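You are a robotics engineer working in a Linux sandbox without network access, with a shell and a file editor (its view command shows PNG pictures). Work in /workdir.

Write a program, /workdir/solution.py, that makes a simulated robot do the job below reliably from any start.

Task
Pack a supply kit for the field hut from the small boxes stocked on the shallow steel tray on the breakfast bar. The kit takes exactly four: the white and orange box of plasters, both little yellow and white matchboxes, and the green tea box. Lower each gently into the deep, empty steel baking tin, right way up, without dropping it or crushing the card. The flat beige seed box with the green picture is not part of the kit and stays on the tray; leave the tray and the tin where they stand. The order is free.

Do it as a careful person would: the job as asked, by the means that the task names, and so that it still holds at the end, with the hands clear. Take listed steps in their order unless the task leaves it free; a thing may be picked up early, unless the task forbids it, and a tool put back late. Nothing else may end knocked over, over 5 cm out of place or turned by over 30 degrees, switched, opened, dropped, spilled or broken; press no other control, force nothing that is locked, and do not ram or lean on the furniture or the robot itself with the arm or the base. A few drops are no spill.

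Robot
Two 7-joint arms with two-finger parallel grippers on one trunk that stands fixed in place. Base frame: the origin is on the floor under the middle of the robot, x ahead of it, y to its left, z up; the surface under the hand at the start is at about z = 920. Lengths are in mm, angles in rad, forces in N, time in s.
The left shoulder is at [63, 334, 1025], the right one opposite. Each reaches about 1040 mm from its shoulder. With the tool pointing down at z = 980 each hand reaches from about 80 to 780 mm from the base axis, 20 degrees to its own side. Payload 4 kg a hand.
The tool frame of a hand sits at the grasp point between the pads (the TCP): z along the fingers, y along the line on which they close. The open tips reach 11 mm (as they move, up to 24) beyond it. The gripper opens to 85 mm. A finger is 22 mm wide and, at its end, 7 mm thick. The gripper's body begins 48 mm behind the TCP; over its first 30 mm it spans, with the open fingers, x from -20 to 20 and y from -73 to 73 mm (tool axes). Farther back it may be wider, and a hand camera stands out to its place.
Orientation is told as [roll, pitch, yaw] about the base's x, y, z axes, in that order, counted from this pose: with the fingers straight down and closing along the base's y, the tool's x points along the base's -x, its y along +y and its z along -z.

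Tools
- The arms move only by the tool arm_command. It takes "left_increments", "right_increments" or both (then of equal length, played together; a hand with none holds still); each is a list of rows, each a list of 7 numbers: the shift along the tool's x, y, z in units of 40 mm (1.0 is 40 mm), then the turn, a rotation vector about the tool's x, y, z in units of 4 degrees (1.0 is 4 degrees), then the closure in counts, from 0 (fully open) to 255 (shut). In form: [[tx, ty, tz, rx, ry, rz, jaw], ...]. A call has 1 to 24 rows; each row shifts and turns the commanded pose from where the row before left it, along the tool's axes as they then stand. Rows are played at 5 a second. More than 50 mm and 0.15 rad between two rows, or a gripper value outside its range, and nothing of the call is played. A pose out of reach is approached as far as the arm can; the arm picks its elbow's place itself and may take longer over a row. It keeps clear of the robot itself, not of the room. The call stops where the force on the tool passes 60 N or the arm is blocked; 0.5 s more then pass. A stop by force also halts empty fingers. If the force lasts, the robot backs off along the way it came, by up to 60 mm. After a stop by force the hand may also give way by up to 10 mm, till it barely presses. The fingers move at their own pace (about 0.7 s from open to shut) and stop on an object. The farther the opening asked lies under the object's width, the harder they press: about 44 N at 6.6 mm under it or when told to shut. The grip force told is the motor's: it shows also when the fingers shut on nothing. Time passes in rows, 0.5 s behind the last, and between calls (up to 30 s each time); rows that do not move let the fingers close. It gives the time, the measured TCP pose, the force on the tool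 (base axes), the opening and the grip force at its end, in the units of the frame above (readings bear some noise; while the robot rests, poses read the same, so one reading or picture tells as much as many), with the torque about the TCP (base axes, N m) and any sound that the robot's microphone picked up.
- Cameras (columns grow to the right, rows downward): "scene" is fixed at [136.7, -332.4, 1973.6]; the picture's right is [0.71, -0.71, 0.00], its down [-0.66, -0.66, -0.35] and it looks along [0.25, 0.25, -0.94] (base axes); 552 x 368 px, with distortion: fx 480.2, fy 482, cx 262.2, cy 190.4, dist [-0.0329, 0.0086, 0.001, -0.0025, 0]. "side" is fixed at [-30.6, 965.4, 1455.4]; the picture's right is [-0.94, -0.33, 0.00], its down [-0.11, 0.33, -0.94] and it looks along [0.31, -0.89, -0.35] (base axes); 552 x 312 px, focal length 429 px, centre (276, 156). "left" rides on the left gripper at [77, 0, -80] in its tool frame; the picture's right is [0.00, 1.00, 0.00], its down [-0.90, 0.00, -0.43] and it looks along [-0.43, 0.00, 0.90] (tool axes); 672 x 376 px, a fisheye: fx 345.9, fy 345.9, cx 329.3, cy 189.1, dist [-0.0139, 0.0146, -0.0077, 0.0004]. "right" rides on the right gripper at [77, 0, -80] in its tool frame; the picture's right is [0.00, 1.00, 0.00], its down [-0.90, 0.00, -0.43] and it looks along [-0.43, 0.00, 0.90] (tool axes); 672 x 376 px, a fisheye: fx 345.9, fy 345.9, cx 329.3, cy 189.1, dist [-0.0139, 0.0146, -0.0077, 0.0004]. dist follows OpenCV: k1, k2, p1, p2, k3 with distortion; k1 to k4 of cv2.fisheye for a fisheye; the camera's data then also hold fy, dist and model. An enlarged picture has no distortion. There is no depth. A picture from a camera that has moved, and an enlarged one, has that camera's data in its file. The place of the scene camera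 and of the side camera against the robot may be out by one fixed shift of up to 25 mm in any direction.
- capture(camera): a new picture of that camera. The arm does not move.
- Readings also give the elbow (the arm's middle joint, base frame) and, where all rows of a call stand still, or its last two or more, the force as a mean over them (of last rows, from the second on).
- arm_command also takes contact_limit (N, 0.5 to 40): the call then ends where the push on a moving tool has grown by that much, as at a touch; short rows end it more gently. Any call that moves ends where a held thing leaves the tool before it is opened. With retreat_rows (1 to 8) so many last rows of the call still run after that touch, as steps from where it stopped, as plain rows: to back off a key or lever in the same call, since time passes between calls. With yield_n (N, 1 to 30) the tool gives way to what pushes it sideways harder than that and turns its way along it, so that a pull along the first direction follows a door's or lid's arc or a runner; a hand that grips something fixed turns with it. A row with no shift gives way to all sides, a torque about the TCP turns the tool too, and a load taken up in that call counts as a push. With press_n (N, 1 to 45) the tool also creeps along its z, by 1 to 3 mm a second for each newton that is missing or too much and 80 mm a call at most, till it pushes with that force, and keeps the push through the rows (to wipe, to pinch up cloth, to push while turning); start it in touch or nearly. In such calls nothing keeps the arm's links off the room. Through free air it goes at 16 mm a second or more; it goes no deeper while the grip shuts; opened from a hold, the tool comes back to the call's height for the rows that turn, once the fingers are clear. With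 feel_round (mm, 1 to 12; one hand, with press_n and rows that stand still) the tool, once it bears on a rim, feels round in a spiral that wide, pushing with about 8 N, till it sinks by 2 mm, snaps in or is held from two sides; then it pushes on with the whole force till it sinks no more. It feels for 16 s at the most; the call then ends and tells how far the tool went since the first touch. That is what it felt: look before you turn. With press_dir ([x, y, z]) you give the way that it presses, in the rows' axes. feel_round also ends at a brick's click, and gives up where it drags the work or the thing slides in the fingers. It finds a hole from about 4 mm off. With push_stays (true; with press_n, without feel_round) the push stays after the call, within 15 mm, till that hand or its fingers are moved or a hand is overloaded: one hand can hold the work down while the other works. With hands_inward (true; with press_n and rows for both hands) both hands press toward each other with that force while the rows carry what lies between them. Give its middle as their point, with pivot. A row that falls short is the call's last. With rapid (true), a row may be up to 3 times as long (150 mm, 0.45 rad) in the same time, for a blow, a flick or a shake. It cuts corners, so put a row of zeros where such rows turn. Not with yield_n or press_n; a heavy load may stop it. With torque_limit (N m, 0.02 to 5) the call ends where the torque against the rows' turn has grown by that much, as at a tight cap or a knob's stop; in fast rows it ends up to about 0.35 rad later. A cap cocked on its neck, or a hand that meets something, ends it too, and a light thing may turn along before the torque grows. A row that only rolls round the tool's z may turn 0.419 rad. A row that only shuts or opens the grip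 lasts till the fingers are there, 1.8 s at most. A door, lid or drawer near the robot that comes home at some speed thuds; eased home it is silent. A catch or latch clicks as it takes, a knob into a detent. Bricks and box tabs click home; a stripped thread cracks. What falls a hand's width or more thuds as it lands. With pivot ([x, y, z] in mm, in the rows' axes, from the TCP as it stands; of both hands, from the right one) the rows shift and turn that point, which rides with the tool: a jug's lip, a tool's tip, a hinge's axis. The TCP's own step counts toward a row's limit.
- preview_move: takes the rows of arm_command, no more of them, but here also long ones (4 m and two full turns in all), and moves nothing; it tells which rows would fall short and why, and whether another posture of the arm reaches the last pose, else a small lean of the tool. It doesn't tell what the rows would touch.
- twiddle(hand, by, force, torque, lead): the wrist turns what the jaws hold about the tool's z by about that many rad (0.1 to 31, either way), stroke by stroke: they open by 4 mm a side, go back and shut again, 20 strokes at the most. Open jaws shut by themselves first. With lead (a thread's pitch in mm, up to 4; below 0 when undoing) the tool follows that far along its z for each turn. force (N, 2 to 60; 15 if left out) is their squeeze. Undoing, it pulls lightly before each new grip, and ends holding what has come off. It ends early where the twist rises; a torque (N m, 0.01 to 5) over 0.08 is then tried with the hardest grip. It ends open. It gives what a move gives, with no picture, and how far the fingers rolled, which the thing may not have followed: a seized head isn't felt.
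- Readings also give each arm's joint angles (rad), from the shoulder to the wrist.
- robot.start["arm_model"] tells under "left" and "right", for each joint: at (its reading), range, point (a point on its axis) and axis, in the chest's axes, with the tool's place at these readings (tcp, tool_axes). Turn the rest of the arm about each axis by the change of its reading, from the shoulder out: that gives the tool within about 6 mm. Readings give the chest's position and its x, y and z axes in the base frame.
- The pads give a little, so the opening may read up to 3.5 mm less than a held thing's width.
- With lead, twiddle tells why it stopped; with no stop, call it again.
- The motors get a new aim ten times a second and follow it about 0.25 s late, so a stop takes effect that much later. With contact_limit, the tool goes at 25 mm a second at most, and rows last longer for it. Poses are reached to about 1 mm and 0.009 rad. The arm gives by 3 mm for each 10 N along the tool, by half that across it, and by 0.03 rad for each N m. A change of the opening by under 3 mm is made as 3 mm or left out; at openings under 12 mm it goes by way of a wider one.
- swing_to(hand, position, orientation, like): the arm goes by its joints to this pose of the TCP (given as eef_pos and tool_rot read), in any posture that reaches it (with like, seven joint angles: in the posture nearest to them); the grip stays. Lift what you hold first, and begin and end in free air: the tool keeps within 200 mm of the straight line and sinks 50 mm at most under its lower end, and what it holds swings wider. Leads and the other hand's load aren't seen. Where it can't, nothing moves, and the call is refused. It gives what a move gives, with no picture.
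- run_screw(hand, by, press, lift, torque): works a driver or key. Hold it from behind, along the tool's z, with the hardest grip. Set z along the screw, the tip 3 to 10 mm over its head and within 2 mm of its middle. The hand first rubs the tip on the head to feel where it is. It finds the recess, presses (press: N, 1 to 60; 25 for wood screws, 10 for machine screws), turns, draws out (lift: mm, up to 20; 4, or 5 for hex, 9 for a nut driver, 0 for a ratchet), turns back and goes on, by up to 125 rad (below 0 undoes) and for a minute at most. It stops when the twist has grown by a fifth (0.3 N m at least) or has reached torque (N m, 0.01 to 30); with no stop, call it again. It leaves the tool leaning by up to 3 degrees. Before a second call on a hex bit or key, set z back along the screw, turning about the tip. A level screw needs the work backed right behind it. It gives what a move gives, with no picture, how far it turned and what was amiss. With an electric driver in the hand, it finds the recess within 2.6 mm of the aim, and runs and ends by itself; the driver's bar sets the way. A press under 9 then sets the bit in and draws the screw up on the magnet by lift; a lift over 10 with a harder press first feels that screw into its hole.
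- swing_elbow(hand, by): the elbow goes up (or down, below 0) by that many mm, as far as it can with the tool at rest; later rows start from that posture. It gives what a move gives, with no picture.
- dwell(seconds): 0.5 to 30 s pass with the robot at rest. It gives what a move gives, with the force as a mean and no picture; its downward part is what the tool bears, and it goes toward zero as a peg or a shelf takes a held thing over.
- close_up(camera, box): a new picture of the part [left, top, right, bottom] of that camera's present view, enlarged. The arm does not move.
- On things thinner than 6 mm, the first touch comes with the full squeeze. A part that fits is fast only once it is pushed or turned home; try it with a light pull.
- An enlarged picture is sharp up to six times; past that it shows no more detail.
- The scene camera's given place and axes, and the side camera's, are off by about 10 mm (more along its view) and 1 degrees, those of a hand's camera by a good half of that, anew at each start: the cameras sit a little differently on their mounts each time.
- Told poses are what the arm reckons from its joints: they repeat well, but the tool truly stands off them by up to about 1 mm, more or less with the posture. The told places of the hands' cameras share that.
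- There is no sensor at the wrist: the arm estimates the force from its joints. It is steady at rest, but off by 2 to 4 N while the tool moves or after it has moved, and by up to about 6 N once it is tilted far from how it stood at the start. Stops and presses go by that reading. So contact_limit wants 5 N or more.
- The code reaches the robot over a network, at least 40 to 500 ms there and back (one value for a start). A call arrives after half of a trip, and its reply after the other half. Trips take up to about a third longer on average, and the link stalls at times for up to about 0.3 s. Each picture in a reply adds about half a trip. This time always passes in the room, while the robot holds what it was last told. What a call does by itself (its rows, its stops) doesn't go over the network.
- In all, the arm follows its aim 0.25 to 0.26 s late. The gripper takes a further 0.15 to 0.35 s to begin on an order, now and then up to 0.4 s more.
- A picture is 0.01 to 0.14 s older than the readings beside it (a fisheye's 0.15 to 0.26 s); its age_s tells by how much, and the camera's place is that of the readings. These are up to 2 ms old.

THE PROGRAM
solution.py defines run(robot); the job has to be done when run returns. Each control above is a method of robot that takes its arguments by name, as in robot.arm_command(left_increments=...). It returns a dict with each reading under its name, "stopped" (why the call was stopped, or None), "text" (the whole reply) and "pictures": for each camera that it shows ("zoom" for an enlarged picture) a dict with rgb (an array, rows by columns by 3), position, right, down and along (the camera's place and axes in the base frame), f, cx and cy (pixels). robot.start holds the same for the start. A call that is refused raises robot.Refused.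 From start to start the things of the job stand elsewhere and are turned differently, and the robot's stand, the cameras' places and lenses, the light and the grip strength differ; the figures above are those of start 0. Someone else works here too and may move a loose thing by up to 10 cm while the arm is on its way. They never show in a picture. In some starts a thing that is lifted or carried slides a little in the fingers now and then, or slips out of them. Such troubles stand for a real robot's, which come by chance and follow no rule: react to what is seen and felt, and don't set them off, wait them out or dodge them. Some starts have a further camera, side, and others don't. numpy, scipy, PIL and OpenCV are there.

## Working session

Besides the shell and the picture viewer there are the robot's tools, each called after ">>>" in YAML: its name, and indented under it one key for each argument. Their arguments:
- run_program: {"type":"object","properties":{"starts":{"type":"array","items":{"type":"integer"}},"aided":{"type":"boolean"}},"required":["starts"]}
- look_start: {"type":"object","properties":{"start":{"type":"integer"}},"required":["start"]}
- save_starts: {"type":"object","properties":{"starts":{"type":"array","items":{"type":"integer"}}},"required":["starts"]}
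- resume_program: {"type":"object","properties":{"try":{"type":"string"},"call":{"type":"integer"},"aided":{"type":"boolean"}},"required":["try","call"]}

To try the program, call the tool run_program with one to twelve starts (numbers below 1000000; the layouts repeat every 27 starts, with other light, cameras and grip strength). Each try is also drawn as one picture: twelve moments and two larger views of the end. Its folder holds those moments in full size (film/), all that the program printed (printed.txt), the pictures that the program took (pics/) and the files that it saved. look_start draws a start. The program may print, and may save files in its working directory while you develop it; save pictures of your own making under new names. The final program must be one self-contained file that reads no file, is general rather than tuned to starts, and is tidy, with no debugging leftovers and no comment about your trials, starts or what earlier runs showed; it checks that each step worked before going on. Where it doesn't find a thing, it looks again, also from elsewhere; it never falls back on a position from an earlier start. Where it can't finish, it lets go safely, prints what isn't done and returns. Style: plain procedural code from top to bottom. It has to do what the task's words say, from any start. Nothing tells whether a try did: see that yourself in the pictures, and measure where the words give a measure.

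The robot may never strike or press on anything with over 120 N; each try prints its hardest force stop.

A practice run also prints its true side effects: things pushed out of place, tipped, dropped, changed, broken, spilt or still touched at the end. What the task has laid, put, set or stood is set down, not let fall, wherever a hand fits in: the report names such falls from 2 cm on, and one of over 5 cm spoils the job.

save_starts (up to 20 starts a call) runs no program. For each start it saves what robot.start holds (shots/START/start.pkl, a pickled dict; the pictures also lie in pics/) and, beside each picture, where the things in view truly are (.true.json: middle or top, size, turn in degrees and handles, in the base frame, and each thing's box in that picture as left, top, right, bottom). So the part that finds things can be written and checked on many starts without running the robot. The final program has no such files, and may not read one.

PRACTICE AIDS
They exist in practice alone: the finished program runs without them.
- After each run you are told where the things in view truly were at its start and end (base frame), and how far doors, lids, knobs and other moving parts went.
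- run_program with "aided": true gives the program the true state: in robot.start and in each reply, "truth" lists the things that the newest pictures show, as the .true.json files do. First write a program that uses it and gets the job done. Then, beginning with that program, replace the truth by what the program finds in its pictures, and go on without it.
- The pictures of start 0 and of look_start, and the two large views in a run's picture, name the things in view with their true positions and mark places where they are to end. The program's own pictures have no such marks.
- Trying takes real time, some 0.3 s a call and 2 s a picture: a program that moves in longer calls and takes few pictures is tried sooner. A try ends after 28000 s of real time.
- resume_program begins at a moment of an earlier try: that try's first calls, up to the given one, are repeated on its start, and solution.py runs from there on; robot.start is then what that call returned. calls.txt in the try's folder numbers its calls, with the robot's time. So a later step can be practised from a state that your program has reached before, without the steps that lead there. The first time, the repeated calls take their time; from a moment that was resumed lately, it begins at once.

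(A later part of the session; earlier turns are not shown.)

```bash
cd /workdir; cat > summ.py <<'E'
import json,glob,pickle,os,sys
import numpy as np
for s in sorted(int(x) for x in os.listdir('shots')):
    th={}
    for f in glob.glob(f'shots/{s}/pics/*.true.json'):
        for t in json.load(open(f))['things']:
            th[(t['name'],tuple(t['centre']))]=t
    st=pickle.load(open(f'shots/{s}/start.pkl','rb'))
    print('==',s,list(st['pictures'].keys()),st['left_eef_pos'],st['left_tool_rot'],st['right_eef_pos'],st['right_tool_rot'],st.get('chest position'))
    for k in sorted(th):
        t=th[k];print('   ',t['name'],t['centre'],t['size'],t['yaw'],t['tilt'],t['foot_top_z'])
E
python3 summ.py | head -250; python3 -c "
import pickle
st=pickle.load(open('shots/0/start.pkl','rb'))
for k,v in st.items():
    if k=='pictures':
        for c,p in v.items(): print(c,{a:(b if a!='rgb' else b.shape) for a,b in p.items()})
    else: print(k,repr(v))
"
```

```text
== 0 ['scene', 'right', 'left', 'side'] [368.1, 78.3, 1201.9] [0.0, 0.0, 0.0] [407.0, -213.7, 1161.0] [0.002, 0.0, 0.0] [-0.3, 0.0, 1025.0]
    baking tin [416.0, -379.0, 945.0] [320.0, 220.0, 50.0] -108.0 0 [920.0, 970.0]
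    box of plasters [436.0, 180.0, 976.0] [72.0, 26.0, 105.0] -90.0 0 [924.0, 1029.0]
    coffee tray [386.0, 80.0, 930.0] [340.0, 240.0, 20.0] -90.0 0 [920.0, 940.0]
    matches box [336.0, 80.0, 932.0] [53.0, 36.0, 16.0] -90.0 0 [924.0, 940.0]
    matches box [336.0, 180.0, 932.0] [53.0, 36.0, 16.0] -90.0 0 [924.0, 940.0]
    mountain tea box [436.0, 0.0, 959.0] [120.0, 60.0, 70.0] -90.0 0 [924.0, 994.0]
    okra seed box [336.0, -20.0, 930.0] [50.0, 75.0, 12.0] -90.0 0 [924.0, 936.0]
== 1 ['scene', 'right', 'left', 'side'] [393.6, 237.4, 1185.8] [0.0, 0.0, -0.002] [359.2, -111.6, 1191.9] [0.0, 0.0, 0.0] [0.0, 0.2, 1024.8]
    baking tin [455.0, -288.0, 945.0] [320.0, 220.0, 50.0] 1.0 0 [920.0, 970.0]
    box of plasters [577.0, 280.0, 976.0] [72.0, 26.0, 105.0] -90.0 0 [924.0, 1029.0]
    coffee tray [527.0, 180.0, 930.0] [340.0, 240.0, 20.0] -90.0 0 [920.0, 940.0]
    matches box [477.0, 180.0, 932.0] [53.0, 36.0, 16.0] -90.0 0 [924.0, 940.0]
    matches box [477.0, 280.0, 932.0] [53.0, 36.0, 16.0] -90.0 0 [924.0, 940.0]
    mountain tea box [577.0, 100.0, 959.0] [120.0, 60.0, 70.0] -90.0 0 [924.0, 994.0]
    okra seed box [477.0, 80.0, 930.0] [50.0, 75.0, 12.0] -90.0 0 [924.0, 936.0]
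== 2 ['scene', 'right', 'left', 'side'] [231.3, 630.3, 1160.7] [0.0, 0.0, 0.0] [458.5, -35.3, 1161.4] [0.002, 0.0, 0.0] [-0.1, -0.1, 1024.9]
    baking tin [585.0, -91.0, 945.0] [320.0, 220.0, 50.0] -133.0 0 [920.0, 970.0]
    box of plasters [692.0, 392.0, 976.0] [72.0, 26.0, 105.0] -90.0 0 [924.0, 1029.0]
    coffee tray [642.0, 292.0, 930.0] [340.0, 240.0, 20.0] -90.0 0 [920.0, 940.0]
    matches box [592.0, 292.0, 932.0] [53.0, 36.0, 16.0] -90.0 0 [924.0, 940.0]
    matches box [592.0, 392.0, 932.0] [53.0, 36.0, 16.0] -90.0 0 [924.0, 940.0]
    mountain tea box [692.0, 212.0, 959.0] [120.0, 60.0, 70.0] -90.0 0 [924.0, 994.0]
    okra seed box [592.0, 192.0, 930.0] [50.0, 75.0, 12.0] -90.0 0 [924.0, 936.0]
== 3 ['scene', 'right', 'left', 'side'] [324.4, 559.5, 1161.0] [0.0, 0.0, 0.0] [323.4, -191.7, 1205.0] [0.0, 0.0, 0.0] [-0.1, 0.1, 1024.9]
    baking tin [438.0, -294.0, 945.0] [320.0, 220.0, 50.0] 120.0 0 [920.0, 970.0]
    box of plasters [642.0, 184.0, 976.0] [72.0, 26.0, 105.0] -90.0 0 [924.0, 1029.0]
    matches box [542.0, 84.0, 932.0] [53.0, 36.0, 16.0] -90.0 0 [924.0, 940.0]
    matches box [542.0, 184.0, 932.0] [53.0, 36.0, 16.0] -90.0 0 [924.0, 940.0]
    mountain tea box [642.0, 4.0, 959.0] [120.0, 60.0, 70.0] -90.0 0 [924.0, 994.0]
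    okra seed box [542.0, -16.0, 930.0] [50.0, 75.0, 12.0] -90.0 0 [924.0, 936.0]
== 4 ['scene', 'right', 'left', 'side'] [299.5, 585.4, 1181.8] [0.0, 0.0, 0.0] [343.5, -151.9, 1198.5] [0.0, 0.001, 0.0] [0.1, -0.2, 1024.7]
    baking tin [621.0, -288.0, 945.0] [320.0, 220.0, 50.0] -10.0 0 [920.0, 970.0]
    box of plasters [642.0, 272.0, 976.0] [72.0, 26.0, 105.0] -90.0 0 [924.0, 1029.0]
    matches box [542.0, 172.0, 932.0] [53.0, 36.0, 16.0] -90.0 0 [924.0, 940.0]
    matches box [542.0, 272.0, 932.0] [53.0, 36.0, 16.0] -90.0 0 [924.0, 940.0]
    mountain tea box [642.0, 92.0, 959.0] [120.0, 60.0, 70.0] -90.0 0 [924.0, 994.0]
    okra seed box [542.0, 72.0, 930.0] [50.0, 75.0, 12.0] -90.0 0 [924.0, 936.0]
== 5 ['scene', 'right', 'left', 'side'] [323.2, 559.2, 1161.0] [0.0, 0.002, -0.002] [412.9, -201.9, 1161.2] [0.0, 0.0, 0.0] [0.1, 0.1, 1024.8]
    baking tin [612.0, -287.0, 945.0] [320.0, 220.0, 50.0] -4.0 0 [920.0, 970.0]
    box of plasters [642.0, 180.0, 976.0] [72.0, 26.0, 105.0] -90.0 0 [924.0, 1029.0]
    coffee tray [592.0, 80.0, 930.0] [340.0, 240.0, 20.0] -90.0 0 [920.0, 940.0]
    matches box [542.0, 80.0, 932.0] [53.0, 36.0, 16.0] -90.0 0 [924.0, 940.0]
    matches box [542.0, 180.0, 932.0] [53.0, 36.0, 16.0] -90.0 0 [924.0, 940.0]
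    mountain tea box [642.0, 0.0, 959.0] [120.0, 60.0, 70.0] -90.0 0 [924.0, 994.0]
    okra seed box [542.0, -20.0, 930.0] [50.0, 75.0, 12.0] -90.0 0 [924.0, 936.0]
== 6 ['scene', 'right', 'left', 'side'] [355.1, 291.9, 1195.1] [0.003, -0.002, -0.002] [373.5, -42.1, 1233.2] [0.0, 0.0, 0.0] [0.0, -0.1, 1024.8]
    baking tin [604.0, -178.0, 945.0] [320.0, 220.0, 50.0] -127.0 0 [920.0, 970.0]
    box of plasters [592.0, 348.0, 976.0] [72.0, 26.0, 105.0] -90.0 0 [924.0, 1029.0]
    coffee tray [542.0, 248.0, 930.0] [340.0, 240.0, 20.0] -90.0 0 [920.0, 940.0]
    matches box [492.0, 248.0, 932.0] [53.0, 36.0, 16.0] -90.0 0 [924.0, 940.0]
    matches box [492.0, 348.0, 932.0] [53.0, 36.0, 16.0] -90.0 0 [924.0, 940.0]
    mountain tea box [592.0, 168.0, 959.0] [120.0, 60.0, 70.0] -90.0 0 [924.0, 994.0]
    okra seed box [492.0, 148.0, 930.0] [50.0, 75.0, 12.0] -90.0 0 [924.0, 936.0]
== 7 ['scene', 'right', 'left', 'side'] [286.2, 595.7, 1161.1] [0.0, 0.0, 0.0] [361.5, -105.0, 1161.0] [0.0, 0.0, -0.002] [0.0, 0.0, 1024.8]
    baking tin [595.0, -295.0, 945.0] [320.0, 220.0, 50.0] 11.0 0 [920.0, 970.0]
    box of plasters [642.0, 311.0, 976.0] [72.0, 26.0, 105.0] -90.0 0 [924.0, 1029.0]
    matches box [542.0, 211.0, 932.0] [53.0, 36.0, 16.0] -90.0 0 [924.0, 940.0]
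    matches box [542.0, 311.0, 932.0] [53.0, 36.0, 16.0] -90.0 0 [924.0, 940.0]
    mountain tea box [642.0, 131.0, 959.0] [120.0, 60.0, 70.0] -90.0 0 [924.0, 994.0]
    okra seed box [542.0, 111.0, 930.0] [50.0, 75.0, 12.0] -90.0 0 [924.0, 936.0]
== 8 ['scene', 'right', 'left', 'side'] [408.2, 211.5, 1160.8] [0.0, 0.0, 0.0] [354.5, -125.3, 1161.0] [0.0, 0.0, 0.0] [-0.1, -0.1, 1024.8]
    baking tin [530.0, -316.0, 945.0] [320.0, 220.0, 50.0] -87.0 0 [920.0, 970.0]
    box of plasters [523.0, 230.0, 976.0] [72.0, 26.0, 105.0] -90.0 0 [924.0, 1029.0]
    coffee tray [473.0, 130.0, 930.0] [340.0, 240.0, 20.0] -90.0 0 [920.0, 940.0]
    matches box [423.0, 130.0, 932.0] [53.0, 36.0, 16.0] -90.0 0 [924.0, 940.0]
    matches box [423.0, 230.0, 932.0] [53.0, 36.0, 16.0] -90.0 0 [924.0, 940.0]
    mountain tea box [523.0, 50.0, 959.0] [120.0, 60.0, 70.0] -90.0 0 [924.0, 994.0]
    okra seed box [423.0, 30.0, 930.0] [50.0, 75.0, 12.0] -90.0 0 [924.0, 936.0]
== 9 ['scene', 'right', 'left', 'side'] [420.4, 185.9, 1161.0] [0.0, 0.0, 0.0] [347.6, -145.4, 1161.2] [0.0, -0.001, 0.0] [0.1, 0.1, 1024.6]
    baking tin [695.0, -315.0, 945.0] [320.0, 220.0, 50.0] 112.0 0 [920.0, 970.0]
    box of plasters [608.0, 180.0, 976.0] [72.0, 26.0, 105.0] -90.0 0 [924.0, 1029.0]
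    coffee tray [558.0, 80.0, 930.0] [340.0, 240.0, 20.0] -90.0 0 [920.0, 940.0]
    matches box [508.0, 80.0, 932.0] [53.0, 36.0, 16.0] -90.0 0 [924.0, 940.0]
    matches box [508.0, 180.0, 932.0] [53.0, 36.0, 16.0] -90.0 0 [924.0, 940.0]
    mountain tea box [608.0, 0.0, 959.0] [120.0, 60.0, 70.0] -90.0 0 [924.0, 994.0]
    okra seed box [508.0, -20.0, 930.0] [50.0, 75.0, 12.0] -90.0 0 [924.0, 936.0]
== 10 ['scene', 'right', 'left', 'side'] [362.1, 102.8, 1207.7] [0.0, 0.0, -0.002] [414.8, -198.7, 1160.8] [0.0, 0.0, 0.0] [-0.1, 0.1, 1024.8]
    baking tin [598.0, -288.0, 945.0] [320.0, 220.0, 50.0] -90.0 0 [920.0, 970.0]
    box of plasters [516.0, 180.0, 976.0] [72.0, 26.0, 105.0] -90.0 0 [924.0, 1029.0]
    coffee tray [466.0, 80.0, 930.0] [340.0, 240.0, 20.0] -90.0 0 [920.0, 940.0]
    matches box [416.0, 80.0, 932.0] [53.0, 36.0, 16.0] -90.0 0 [924.0, 940.0]
    matches box [416.0, 180.0, 932.0] [53.0, 36.0, 16.0] -90.0 0 [924.0, 940.0]
    mountain tea box [516.0, 0.0, 959.0] [120.0, 60.0, 70.0] -90.0 0 [924.0, 994.0]
    okra seed box [416.0, -20.0, 930.0] [50.0, 75.0, 12.0] -90.0 0 [924.0, 936.0]
== 11 ['scene', 'right', 'left', 'side'] [347.0, 146.9, 1161.4] [0.0, -0.002, 0.0] [346.5, -146.6, 1161.3] [0.0, -0.002, 0.0] [-0.1, 0.0, 1025.0]
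    baking tin [634.0, -303.0, 945.0] [320.0, 220.0, 50.0] -53.0 0 [920.0, 970.0]
    box of plasters [759.0, 180.0, 976.0] [72.0, 26.0, 105.0] -90.0 0 [924.0, 1029.0]
    coffee tray [709.0, 80.0, 930.0] [340.0, 240.0, 20.0] -90.0 0 [920.0, 940.0]
    matches box [659.0, 80.0, 932.0] [53.0, 36.0, 16.0] -90.0 0 [924.0, 940.0]
    matches box [659.0, 180.0, 932.0] [53.0, 36.0, 16.0] -90.0 0 [924.0, 940.0]
    mountain tea box [759.0, 0.0, 959.0] [120.0, 60.0, 70.0] -90.0 0 [924.0, 994.0]
    okra seed box [659.0, -20.0, 930.0] [50.0, 75.0, 12.0] -90.0 0 [924.0, 936.0]
== 12 ['scene', 'right', 'left', 'side'] [409.3, 209.3, 1161.1] [0.0, 0.0, 0.0] [338.2, -165.1, 1205.4] [0.0, 0.0, 0.0] [0.1, -0.0, 1024.8]
    baking tin [677.0, -267.0, 945.0] [320.0, 220.0, 50.0] -95.0 0 [920.0, 970.0]
    box of plasters [714.0, 230.0, 976.0] [72.0, 26.0, 105.0] -90.0 0 [924.0, 1029.0]
    coffee tray [664.0, 130.0, 930.0] [340.0, 240.0, 20.0] -90.0 0 [920.0, 940.0]
    matches box [614.0, 130.0, 932.0] [53.0, 36.0, 16.0] -90.0 0 [924.0, 940.0]
    matches box [614.0, 230.0, 932.0] [53.0, 36.0, 16.0] -90.0 0 [924.0, 940.0]
    mountain tea box [714.0, 50.0, 959.0] [120.0, 60.0, 70.0] -90.0 0 [924.0, 994.0]
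    okra seed box [614.0, 30.0, 930.0] [50.0, 75.0, 12.0] -90.0 0 [924.0, 936.0]
== 13 ['scene', 'right', 'left', 'side'] [314.4, 571.0, 1161.2] [0.0, 0.0, 0.0] [357.1, -118.8, 1160.9] [0.0, 0.0, -0.002] [0.0, -0.1, 1024.8]
    baking tin [535.0, -310.0, 945.0] [320.0, 220.0, 50.0] -16.0 0 [920.0, 970.0]
    box of plasters [512.0, 230.0, 976.0] [72.0, 26.0, 105.0] -90.0 0 [924.0, 1029.0]
    coffee tray [462.0, 130.0, 930.0] [340.0, 240.0, 20.0] -90.0 0 [920.0, 940.0]
    matches box [412.0, 130.0, 932.0] [53.0, 36.0, 16.0] -90.0 0 [924.0, 940.0]
    matches box [412.0, 230.0, 932.0] [53.0, 36.0, 16.0] -90.0 0 [924.0, 940.0]
    mountain tea box [512.0, 50.0, 959.0] [120.0, 60.0, 70.0] -90.0 0 [924.0, 994.0]
    okra seed box [412.0, 30.0, 930.0] [50.0, 75.0, 12.0] -90.0 0 [924.0, 936.0]
== 14 ['scene', 'right', 'left', 'side'] [337.5, 166.2, 1231.5] [0.0, 0.0, 0.0] [338.7, -164.4, 1222.4] [0.0, 0.0, 0.0] [0.2, 0.0, 1024.9]
    baking tin [720.0, -350.0, 945.0] [320.0, 220.0, 50.0] 9.0 0 [920.0, 970.0]
    box of plasters [564.0, 230.0, 976.0] [72.0, 26.0, 105.0] -90.0 0 [924.0, 1029.0]
    coffee tray [514.0, 130.0, 930.0] [340.0, 240.0, 20.0] -90.0 0 [920.0, 940.0]
    matches box [464.0, 130.0, 932.0] [53.0, 36.0, 16.0] -90.0 0 [924.0, 940.0]
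    matches box [464.0, 230.0, 932.0] [53.0, 36.0, 16.0] -90.0 0 [924.0, 940.0]
    mountain tea box [564.0, 50.0, 959.0] [120.0, 60.0, 70.0] -90.0 0 [924.0, 994.0]
    okra seed box [464.0, 30.0, 930.0] [50.0, 75.0, 12.0] -90.0 0 [924.0, 936.0]
== 15 ['scene', 'right', 'left', 'side'] [342.8, 155.3, 1219.0] [0.0, -0.002, 0.0] [413.9, -200.8, 1161.5] [0.0, 0.0, -0.002] [0.1, 0.1, 1024.8]
    baking tin [580.0, -266.0, 945.0] [320.0, 220.0, 50.0] 81.0 0 [920.0, 970.0]
    box of plasters [523.0, 230.0, 976.0] [72.0, 26.0, 105.0] -90.0 0 [924.0, 1029.0]
    coffee tray [473.0, 130.0, 930.0] [340.0, 240.0, 20.0] -90.0 0 [920.0, 940.0]
    matches box [423.0, 130.0, 932.0] [53.0, 36.0, 16.0] -90.0 0 [924.0, 940.0]
    matches box [423.0, 230.0, 932.0] [53.0, 36.0, 16.0] -90.0 0 [924.0, 940.0]
    mountain tea box [523.0, 50.0, 959.0] [120.0, 60.0, 70.0] -90.0 0 [924.0, 994.0]
    okra seed box [423.0, 30.0, 930.0] [50.0, 75.0, 12.0] -90.0 0 [924.0, 936.0]
== 16 ['scene', 'right', 'left', 'side'] [419.0, 189.5, 1160.8] [0.0, 0.0, 0.0] [349.7, -138.5, 1184.9] [0.0, 0.0, -0.002] [0.0, -0.1, 1024.9]
    baking tin [474.0, -369.0, 945.0] [320.0, 220.0, 50.0] -86.0 0 [920.0, 970.0]
    box of plasters [642.0, 287.0, 976.0] [72.0, 26.0, 105.0] -90.0 0 [924.0, 1029.0]
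    coffee tray [592.0, 187.0, 930.0] [340.0, 240.0, 20.0] -90.0 0 [920.0, 940.0]
    matches box [542.0, 187.0, 932.0] [53.0, 36.0, 16.0] -90.0 0 [924.0, 940.0]
    matches box [542.0, 287.0, 932.0] [53.0, 36.0, 16.0] -90.0 0 [924.0, 940.0]
    mountain tea box [642.0, 107.0, 959.0] [120.0, 60.0, 70.0] -90.0 0 [924.0, 994.0]
    okra seed box [542.0, 87.0, 930.0] [50.0, 75.0, 12.0] -90.0 0 [924.0, 936.0]
== 17 ['scene', 'right', 'left', 'side'] [321.6, 561.4, 1181.3] [0.0, 0.0, -0.001] [351.9, -133.8, 1198.9] [-0.002, 0.0, 0.0] [0.2, 0.1, 1024.8]
    baking tin [548.0, -269.0, 945.0] [320.0, 220.0, 50.0] 165.0 0 [920.0, 970.0]
    box of plasters [642.0, 176.0, 976.0] [72.0, 26.0, 105.0] -90.0 0 [924.0, 1029.0]
    coffee tray [592.0, 76.0, 930.0] [340.0, 240.0, 20.0] -90.0 0 [920.0, 940.0]
    matches box [542.0, 76.0, 932.0] [53.0, 36.0, 16.0] -90.0 0 [924.0, 940.0]
    matches box [542.0, 176.0, 932.0] [53.0, 36.0, 16.0] -90.0 0 [924.0, 940.0]
    mountain tea box [642.0, -4.0, 959.0] [120.0, 60.0, 70.0] -90.0 0 [924.0, 994.0]
    okra seed box [542.0, -24.0, 930.0] [50.0, 75.0, 12.0] -90.0 0 [924.0, 936.0]
== 18 ['scene', 'right', 'left', 'side'] [329.4, 551.9, 1160.5] [-0.002, 0.0, 0.002] [395.7, -234.2, 1160.9] [0.0, 0.0, 0.0] [-0.1, -0.1, 1024.8]
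    baking tin [576.0, -325.0, 945.0] [320.0, 220.0, 50.0] -120.0 0 [920.0, 970.0]
    box of plasters [512.0, 180.0, 976.0] [72.0, 26.0, 105.0] -90.0 0 [924.0, 1029.0]
    coffee tray [462.0, 80.0, 930.0] [340.0, 240.0, 20.0] -90.0 0 [920.0, 940.0]
    matches box [412.0, 80.0, 932.0] [53.0, 36.0, 16.0] -90.0 0 [924.0, 940.0]
    matches box [412.0, 180.0, 932.0] [53.0, 36.0, 16.0] -90.0 0 [924.0, 940.0]
    mountain tea box [512.0, 0.0, 959.0] [120.0, 60.0, 70.0] -90.0 0 [924.0, 994.0]
    okra seed box [412.0, -20.0, 930.0] [50.0, 75.0, 12.0] -90.0 0 [924.0, 936.0]
== 19 ['scene', 'right', 'left', 'side'] [332.7, 548.4, 1161.8] [0.0, 0.0, 0.002] [346.8, -145.9, 1161.0] [0.0, 0.0, 0.0] [0.1, -0.1, 1024.9]
    baking tin [410.0, -329.0, 945.0] [320.0, 220.0, 50.0] -97.0 0 [920.0, 970.0]
    box of plasters [519.0, 180.0, 976.0] [72.0, 26.0, 105.0] -90.0 0 [924.0, 1029.0]
    coffee tray [469.0, 80.0, 930.0] [340.0, 240.0, 20.0] -90.0 0 [920.0, 940.0]
    matches box [419.0, 80.0, 932.0] [53.0, 36.0, 16.0] -90.0 0 [924.0, 940.0]
    matches box [419.0, 180.0, 932.0] [53.0, 36.0, 16.0] -90.0 0 [924.0, 940.0]
    mountain tea box [519.0, 0.0, 959.0] [120.0, 60.0, 70.0] -90.0 0 [924.0, 994.0]
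    okra seed box [419.0, -20.0, 930.0] [50.0, 75.0, 12.0] -90.0 0 [924.0, 936.0]
== 20 ['scene', 'right', 'left', 'side'] [358.5, 114.4, 1210.3] [0.0, 0.0, 0.0] [387.0, -249.0, 1160.9] [0.0, -0.002, -0.002] [0.1, -0.2, 1025.0]
    baking tin [406.0, -339.0, 945.0] [320.0, 220.0, 50.0] -110.0 0 [920.0, 970.0]
    box of plasters [592.0, 168.0, 976.0] [72.0, 26.0, 105.0] -90.0 0 [924.0, 1029.0]
    coffee tray [542.0, 68.0, 930.0] [340.0, 240.0, 20.0] -90.0 0 [920.0, 940.0]
    matches box [492.0, 68.0, 932.0] [53.0, 36.0, 16.0] -90.0 0 [924.0, 940.0]
    matches box [492.0, 168.0, 932.0] [53.0, 36.0, 16.0] -90.0 0 [924.0, 940.0]
    mountain tea box [592.0, -12.0, 959.0] [120.0, 60.0, 70.0] -90.0 0 [924.0, 994.0]
    okra seed box [492.0, -32.0, 930.0] [50.0, 75.0, 12.0] -90.0 0 [924.0, 936.0]
== 21 ['scene', 'right', 'left', 'side'] [351.1, 524.2, 1161.5] [0.0, -0.001, 0.0] [369.2, -274.2, 1207.7] [0.0, 0.0, 0.0] [0.1, 0.2, 1024.7]
    baking tin [474.0, -354.0, 945.0] [320.0, 220.0, 50.0] -92.0 0 [920.0, 970.0]
    box of plasters [692.0, 99.0, 976.0] [72.0, 26.0, 105.0] -90.0 0 [924.0, 1029.0]
    matches box [592.0, -1.0, 932.0] [53.0, 36.0, 16.0] -90.0 0 [924.0, 940.0]
    matches box [592.0, 99.0, 932.0] [53.0, 36.0, 16.0] -90.0 0 [924.0, 940.0]
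    mountain tea box [692.0, -81.0, 959.0] [120.0, 60.0, 70.0] -90.0 0 [924.0, 994.0]
    okra seed box [592.0, -101.0, 930.0] [50.0, 75.0, 12.0] -90.0 0 [924.0, 936.0]
== 22 ['scene', 'right', 'left', 'side'] [283.8, 599.7, 1204.1] [0.002, -0.002, 0.002] [352.3, -132.2, 1206.4] [0.0, 0.0, 0.0] [0.0, -0.0, 1024.8]
    baking tin [607.0, -179.0, 945.0] [320.0, 220.0, 50.0] 3.0 0 [920.0, 970.0]
    box of plasters [707.0, 280.0, 976.0] [72.0, 26.0, 105.0] -90.0 0 [924.0, 1029.0]
    matches box [607.0, 180.0, 932.0] [53.0, 36.0, 16.0] -90.0 0 [924.0, 940.0]
    matches box [607.0, 280.0, 932.0] [53.0, 36.0, 16.0] -90.0 0 [924.0, 940.0]
    mountain tea box [707.0, 100.0, 959.0] [120.0, 60.0, 70.0] -90.0 0 [924.0, 994.0]
    okra seed box [607.0, 80.0, 930.0] [50.0, 75.0, 12.0] -90.0 0 [924.0, 936.0]
== 23 ['scene', 'right', 'left', 'side'] [352.9, 131.5, 1161.2] [0.0, 0.0, 0.0] [331.8, -178.1, 1209.6] [0.002, -0.002, 0.0] [0.3, -0.0, 1024.7]
    baking tin [512.0, -287.0, 945.0] [320.0, 220.0, 50.0] 27.0 0 [920.0, 970.0]
    box of plasters [500.0, 180.0, 976.0] [72.0, 26.0, 105.0] -90.0 0 [924.0, 1029.0]
    coffee tray [450.0, 80.0, 930.0] [340.0, 240.0, 20.0] -90.0 0 [920.0, 940.0]
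    matches box [400.0, 80.0, 932.0] [53.0, 36.0, 16.0] -90.0 0 [924.0, 940.0]
    matches box [400.0, 180.0, 932.0] [53.0, 36.0, 16.0] -90.0 0 [924.0, 940.0]
    mountain tea box [500.0, 0.0, 959.0] [120.0, 60.0, 70.0] -90.0 0 [924.0, 994.0]
    okra seed box [400.0, -20.0, 930.0] [50.0, 75.0, 12.0] -90.0 0 [924.0, 936.0]
== 24 ['scene', 'right', 'left', 'side'] [419.8, 188.5, 1161.7] [0.0, -0.004, -0.001] [360.3, -107.2, 1192.8] [0.0, 0.0, 0.002] [0.2, 0.1, 1024.8]
    baking tin [689.0, -319.0, 945.0] [320.0, 220.0, 50.0] 1.0 0 [920.0, 970.0]
    box of plasters [616.0, 280.0, 976.0] [72.0, 26.0, 105.0] -90.0 0 [924.0, 1029.0]
    coffee tray [566.0, 180.0, 930.0] [340.0, 240.0, 20.0] -90.0 0 [920.0, 940.0]
    matches box [516.0, 180.0, 932.0] [53.0, 36.0, 16.0] -90.0 0 [924.0, 940.0]
    matches box [516.0, 280.0, 932.0] [53.0, 36.0, 16.0] -90.0 0 [924.0, 940.0]
    mountain tea box [616.0, 100.0, 959.0] [120.0, 60.0, 70.0] -90.0 0 [924.0, 994.0]
    okra seed box [516.0, 80.0, 930.0] [50.0, 75.0, 12.0] -90.0 0 [924.0, 936.0]
== 25 ['scene', 'right', 'left', 'side'] [255.7, 614.6, 1161.1] [0.0, 0.0, 0.0] [367.5, -79.3, 1160.8] [0.0, 0.0, 0.0] [-0.1, -0.1, 1024.7]
    baking tin [676.0, -149.0, 945.0] [320.0, 220.0, 50.0] -32.0 0 [920.0, 970.0]
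    box of plasters [642.0, 336.0, 976.0] [72.0, 26.0, 105.0] -90.0 0 [924.0, 1029.0]
    matches box [542.0, 236.0, 932.0] [53.0, 36.0, 16.0] -90.0 0 [924.0, 940.0]
    matches box [542.0, 336.0, 932.0] [53.0, 36.0, 16.0] -90.0 0 [924.0, 940.0]
    mountain tea box [642.0, 156.0, 959.0] [120.0, 60.0, 70.0] -90.0 0 [924.0, 994.0]
    okra seed box [542.0, 136.0, 930.0] [50.0, 75.0, 12.0] -90.0 0 [924.0, 936.0]
== 26 ['scene', 'right', 'left', 'side'] [309.9, 575.3, 1190.6] [0.0, 0.0, 0.0] [354.5, -124.6, 1161.3] [0.0, 0.0, 0.0] [-0.0, 0.0, 1024.9]
    baking tin [581.0, -283.0, 945.0] [320.0, 220.0, 50.0] 122.0 0 [920.0, 970.0]
    box of plasters [569.0, 230.0, 976.0] [72.0, 26.0, 105.0] -90.0 0 [924.0, 1029.0]
    coffee tray [519.0, 130.0, 930.0] [340.0, 240.0, 20.0] -90.0 0 [920.0, 940.0]
    matches box [469.0, 130.0, 932.0] [53.0, 36.0, 16.0] -90.0 0 [924.0, 940.0]
    matches box [469.0, 230.0, 932.0] [53.0, 36.0, 16.0] -90.0 0 [924.0, 940.0]
    mountain tea box [569.0, 50.0, 959.0] [120.0, 60.0, 70.0] -90.0 0 [924.0, 994.0]
    okra seed box [469.0, 30.0, 930.0] [50.0, 75.0, 12.0] -90.0 0 [924.0, 936.0]
== 27 ['scene', 'right', 'left', 'side'] [371.0, 62.9, 1161.2] [0.0, 0.0, 0.0] [338.1, -165.3, 1195.2] [0.0, 0.0, 0.0] [-0.1, 0.2, 1025.0]
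    baking tin [416.0, -379.0, 945.0] [320.0, 220.0, 50.0] -108.0 0 [920.0, 970.0]
    box of plasters [436.0, 180.0, 976.0] [72.0, 26.0, 105.0] -90.0 0 [924.0, 1029.0]
    coffee tray [386.0, 80.0, 930.0] [340.0, 240.0, 20.0] -90.0 0 [920.0, 940.0]
    matches box [336.0, 80.0, 932.0] [53.0, 36.0, 16.0] -90.0 0 [924.0, 940.0]
    matches box [336.0, 180.0, 932.0] [53.0, 36.0, 16.0] -90.0 0 [924.0, 940.0]
    mountain tea box [436.0, 0.0, 959.0] [120.0, 60.0, 70.0] -90.0 0 [924.0, 994.0]
    okra seed box [336.0, -20.0, 930.0] [50.0, 75.0, 12.0] -90.0 0 [924.0, 936.0]
== 28 ['scene', 'right', 'left', 'side'] [293.2, 591.3, 1160.8] [0.002, 0.0, 0.0] [362.9, -99.5, 1160.9] [-0.002, 0.0, 0.0] [0.1, 0.1, 1024.9]
    baking tin [455.0, -288.0, 945.0] [320.0, 220.0, 50.0] 1.0 0 [920.0, 970.0]
    box of plasters [577.0, 280.0, 976.0] [72.0, 26.0, 105.0] -90.0 0 [924.0, 1029.0]
    coffee tray [527.0, 180.0, 930.0] [340.0, 240.0, 20.0] -90.0 0 [920.0, 940.0]
    matches box [477.0, 180.0, 932.0] [53.0, 36.0, 16.0] -90.0 0 [924.0, 940.0]
    matches box [477.0, 280.0, 932.0] [53.0, 36.0, 16.0] -90.0 0 [924.0, 940.0]
    mountain tea box [577.0, 100.0, 959.0] [120.0, 60.0, 70.0] -90.0 0 [924.0, 994.0]
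    okra seed box [477.0, 80.0, 930.0] [50.0, 75.0, 12.0] -90.0 0 [924.0, 936.0]
== 29 ['scene', 'right', 'left', 'side'] [407.0, 360.2, 1160.9] [-0.002, -0.002, 0.0] [376.4, -20.7, 1224.6] [0.002, -0.003, -0.002] [-0.1, -0.0, 1024.8]
    baking tin [585.0, -91.0, 945.0] [320.0, 220.0, 50.0] -133.0 0 [920.0, 970.0]
    box of plasters [692.0, 392.0, 976.0] [72.0, 26.0, 105.0] -90.0 0 [924.0, 1029.0]
    coffee tray [642.0, 292.0, 930.0] [340.0, 240.0, 20.0] -90.0 0 [920.0, 940.0]
    matches box [592.0, 292.0, 932.0] [53.0, 36.0, 16.0] -90.0 0 [924.0, 940.0]
    matches box [592.0, 392.0, 932.0] [53.0, 36.0, 16.0] -90.0 0 [924.0, 940.0]
    mountain tea box [692.0, 212.0, 959.0] [120.0, 60.0, 70.0] -90.0 0 [924.0, 994.0]
    okra seed box [592.0, 192.0, 930.0] [50.0, 75.0, 12.0] -90.0 0 [924.0, 936.0]
== 30 ['scene', 'right', 'left', 'side'] [324.2, 559.5, 1187.1] [0.0, 0.0, 0.0] [349.6, -139.0, 1161.1] [0.0, 0.0, 0.0] [-0.1, -0.1, 1024.9]
    baking tin [438.0, -294.0, 945.0] [320.0, 220.0, 50.0] 120.0 0 [920.0, 970.0]
    box of plasters [642.0, 184.0, 976.0] [72.0, 26.0, 105.0] -90.0 0 [924.0, 1029.0]
    coffee tray [592.0, 84.0, 930.0] [340.0, 240.0, 20.0] -90.0 0 [920.0, 940.0]
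    matches box [542.0, 84.0, 932.0] [53.0, 36.0, 16.0] -90.0 0 [924.0, 940.0]
    matches box [542.0, 184.0, 932.0] [53.0, 36.0, 16.0] -90.0 0 [924.0, 940.0]
    mountain tea box [642.0, 4.0, 959.0] [120.0, 60.0, 70.0] -90.0 0 [924.0, 994.0]
    okra seed box [542.0, -16.0, 930.0] [50.0, 75.0, 12.0] -90.0 0 [924.0, 936.0]
== 31 ['scene', 'right', 'left', 'side'] [294.6, 585.0, 1161.3] [0.0, 0.0, 0.0] [361.1, -105.7, 1161.3] [0.0, 0.0, 0.0] [0.1, 0.1, 1024.7]
    baking tin [621.0, -288.0, 945.0] [320.0, 220.0, 50.0] -10.0 0 [920.0, 970.0]
    box of plasters [642.0, 272.0, 976.0] [72.0, 26.0, 105.0] -90.0 0 [924.0, 1029.0]
    coffee tray [592.0, 172.0, 930.0] [340.0, 240.0, 20.0] -90.0 0 [920.0, 940.0]
    matches box [542.0, 172.0, 932.0] [53.0, 36.0, 16.0] -90.0 0 [924.0, 940.0]
    matches box [542.0, 272.0, 932.0] [53.0, 36.0, 16.0] -90.0 0 [924.0, 940.0]
    mountain tea box [642.0, 92.0, 959.0] [120.0, 60.0, 70.0] -90.0 0 [924.0, 994.0]
    okra seed box [542.0, 72.0, 930.0] [50.0, 75.0, 12.0] -90.0 0 [924.0, 936.0]
stopped None
text 'clock: 0.0\nleft_eef_pos: [368.1, 78.3, 1201.9]\nleft_tool_rot: [0.0, 0.0, 0.0]\nleft_contact_force: [0.0, 0.0, 0.0]\nleft_torque: [0.0, 0.0, 0.0]\nleft_gripper_width: 85.2\nleft_grasp_force: 0.0\nleft_joint angles: [0.667, 0.223, -0.023, 1.103, 0.005, 1.817, 2.454]\nleft_elbow: [137.3, 277.3, 1434.9]\nright_eef_pos: [407.0, -213.7, 1161.0]\nright_tool_rot: [0.002, 0.0, 0.0]\nright_contact_force: [0.0, 0.0, 0.0]\nright_torque: [0.0, 0.0, 0.0]\nright_gripper_width: 85.2\nright_grasp_force: 0.0\nright_joint angles: [-0.445, 0.237, -1.011, 1.332, 0.201, 1.679, 2.611]\nright_elbow: [140.9, -377.9, 1435.0]\nchest position: [-0.3, 0.0, 1025.0]\nchest axes: [[1.0, 0.0, 0.0], [0.0, 1.0, 0.0], [0.0, 0.0, 1.0]]'
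clock 0.0
left_eef_pos [368.1, 78.3, 1201.9]
left_tool_rot [0.0, 0.0, 0.0]
left_contact_force [0.0, 0.0, 0.0]
left_torque [0.0, 0.0, 0.0]
left_gripper_width 85.2
left_grasp_force 0.0
left_joint angles [0.667, 0.223, -0.023, 1.103, 0.005, 1.817, 2.454]
left_elbow [137.3, 277.3, 1434.9]
right_eef_pos [407.0, -213.7, 1161.0]
right_tool_rot [0.002, 0.0, 0.0]
right_contact_force [0.0, 0.0, 0.0]
right_torque [0.0, 0.0, 0.0]
right_gripper_width 85.2
right_grasp_force 0.0
right_joint angles [-0.445, 0.237, -1.011, 1.332, 0.201, 1.679, 2.611]
right_elbow [140.9, -377.9, 1435.0]
chest position [-0.3, 0.0, 1025.0]
chest axes [[1.0, 0.0, 0.0], [0.0, 1.0, 0.0], [0.0, 0.0, 1.0]]
scene {'position': array([ 136.7, -332.4, 1973.6]), 'right': array([ 0.7055, -0.7087,  0.    ]), 'down': array([-0.6632, -0.6602, -0.3527]), 'along': array([ 0.25  ,  0.2488, -0.9357]), 'f': 480.2, 'cx': 262.2, 'cy': 190.4, 'fy': 482.0, 'dist': array([-0.0329,  0.0086,  0.001 , -0.0025,  0.    ]), 'model': 'radial', 'age_s': 0.032, 'rgb': (368, 552, 3)}
right {'position': array([ 330.2, -214. , 1241.5]), 'right': array([-0.    ,  1.    ,  0.0016]), 'down': array([ 9.026e-01, -7.000e-04,  4.304e-01]), 'along': array([ 0.4304,  0.0015, -0.9026]), 'f': 345.9, 'cx': 329.3, 'cy': 189.1, 'fy': 345.9, 'dist': array([-0.0139,  0.0146, -0.0077,  0.0004]), 'model': 'fisheye', 'age_s': 0.201, 'rgb': (376, 672, 3)}
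left {'position': array([ 292.3,   78.4, 1280.9]), 'right': array([-6.e-04,  1.e+00,  6.e-04]), 'down': array([9.031e-01, 3.000e-04, 4.295e-01]), 'along': array([ 4.295e-01,  7.000e-04, -9.031e-01]), 'f': 345.9, 'cx': 329.3, 'cy': 189.1, 'fy': 345.9, 'dist': array([-0.0139,  0.0146, -0.0077,  0.0004]), 'model': 'fisheye', 'age_s': 0.154, 'rgb': (376, 672, 3)}
side {'position': array([ -30.6,  965.4, 1455.4]), 'right': array([-0.9437, -0.3309,  0.    ]), 'down': array([-0.1145,  0.3264, -0.9383]), 'along': array([ 0.3105, -0.8854, -0.3459]), 'f': 428.6, 'cx': 276.0, 'cy': 156.0, 'age_s': 0.022, 'rgb': (312, 552, 3)}
arm_model {'left': {'at': [0.66654, 0.22358, -0.02199, 1.10235, 0.00506, 1.81619, 2.45463], 'range': [[-3.05433, 3.05433], [-2.19911, 2.19911], [-3.05433, 3.05433], [0.03491, 2.53073], [-3.05433, 3.05433], [-2.04204, 2.04204], [-3.05433, 3.05433]], 'point': [[60.0, 330.0, -128.4], [63.3, 334.2, 0.0], [103.9, 310.4, 205.1], [136.5, 276.6, 410.3], [288.8, 143.5, 460.9], [368.2, 78.2, 486.6], [368.1, 78.1, 319.1]], 'axis': [[0.0, 0.0, -1.0], [0.6183, 0.7859, 0.0], [0.1742, -0.1371, 0.9751], [0.635, 0.7725, -0.0049], [0.7502, -0.6151, 0.2425], [0.634, 0.7733, 0.0001], [-0.0002, 0.0004, -1.0]], 'slides': [False, False, False, False, False, False, False], 'tcp': [368.0, 78.2, 177.1], 'tool_axes': [[-1.0, -0.0002, 0.0002], [-0.0002, 1.0, 0.0004], [-0.0002, 0.0004, -1.0]]}, 'right': {'at': [-0.44558, 0.23649, -1.01002, 1.33221, 0.20001, 1.67831, 2.61154], 'range': [[-3.05433, 3.05433], [-2.19911, 2.19911], [-3.05433, 3.05433], [0.03491, 2.53073], [-3.05433, 3.05433], [-2.04204, 2.04204], [-3.05433, 3.05433]], 'point': [[60.0, -330.0, -128.4], [57.7, -334.9, 0.0], [99.4, -361.9, 204.5], [140.7, -377.8, 410.3], [316.2, -267.8, 434.2], [407.0, -214.5, 445.7], [407.0, -214.0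, 278.3]], 'axis': [[0.0, 0.0, 1.0], [0.431, 0.9024, 0.0], [-0.2115, 0.101, -0.9721], [-0.5137, 0.8347, 0.1985], [-0.8579, -0.5022, -0.1086], [-0.5052, 0.863, 0.001], [-0.0006, -0.0015, 1.0]], 'slides': [False, False, False, False, False, False, False], 'tcp': [407.1, -213.8, 136.2], 'tool_axes': [[-1.0, 0.0004, -0.0006], [0.0004, 1.0, 0.0015], [0.0006, 0.0015, -1.0]]}}Exception ignored on flushing sys.stdout:
BrokenPipeError: [Errno 32] Broken pipe
```

```bash
cd /workdir; cat > mont.py <<'E'
import sys,pickle,numpy as np,cv2
def mont(ims,cols):
    h=max(i.shape[0] for i in ims);w=max(i.shape[1] for i in ims)
    rows=(len(ims)+cols-1)//cols
    M=np.zeros((rows*h,cols*w,3),np.uint8)
    for k,i in enumerate(ims):
        r,c=divmod(k,cols);M[r*h:r*h+i.shape[0],c*w:c*w+i.shape[1]]=i
    return M
if __name__=='__main__':
    cam=sys.argv[1];ss=[int(x) for x in sys.argv[3:]]
    ims=[]
    for s in ss:
        st=pickle.load(open(f'shots/{s}/start.pkl','rb'))
        im=st['pictures'][cam]['rgb'][:,:,::-1].copy()
        cv2.putText(im,str(s),(5,25),0,0.9,(0,0,255),2);ims.append(im)
    cv2.imwrite(sys.argv[2],mont(ims,3))
E
mkdir -p v; python3 mont.py scene v/m1.png 1 2 3 4 5 6 7 8 9 10 11 12; python3 mont.py right v/m2.png 1 2 3 4 5 6 7 8 9 10 11 12
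```

```text
(no output)
```

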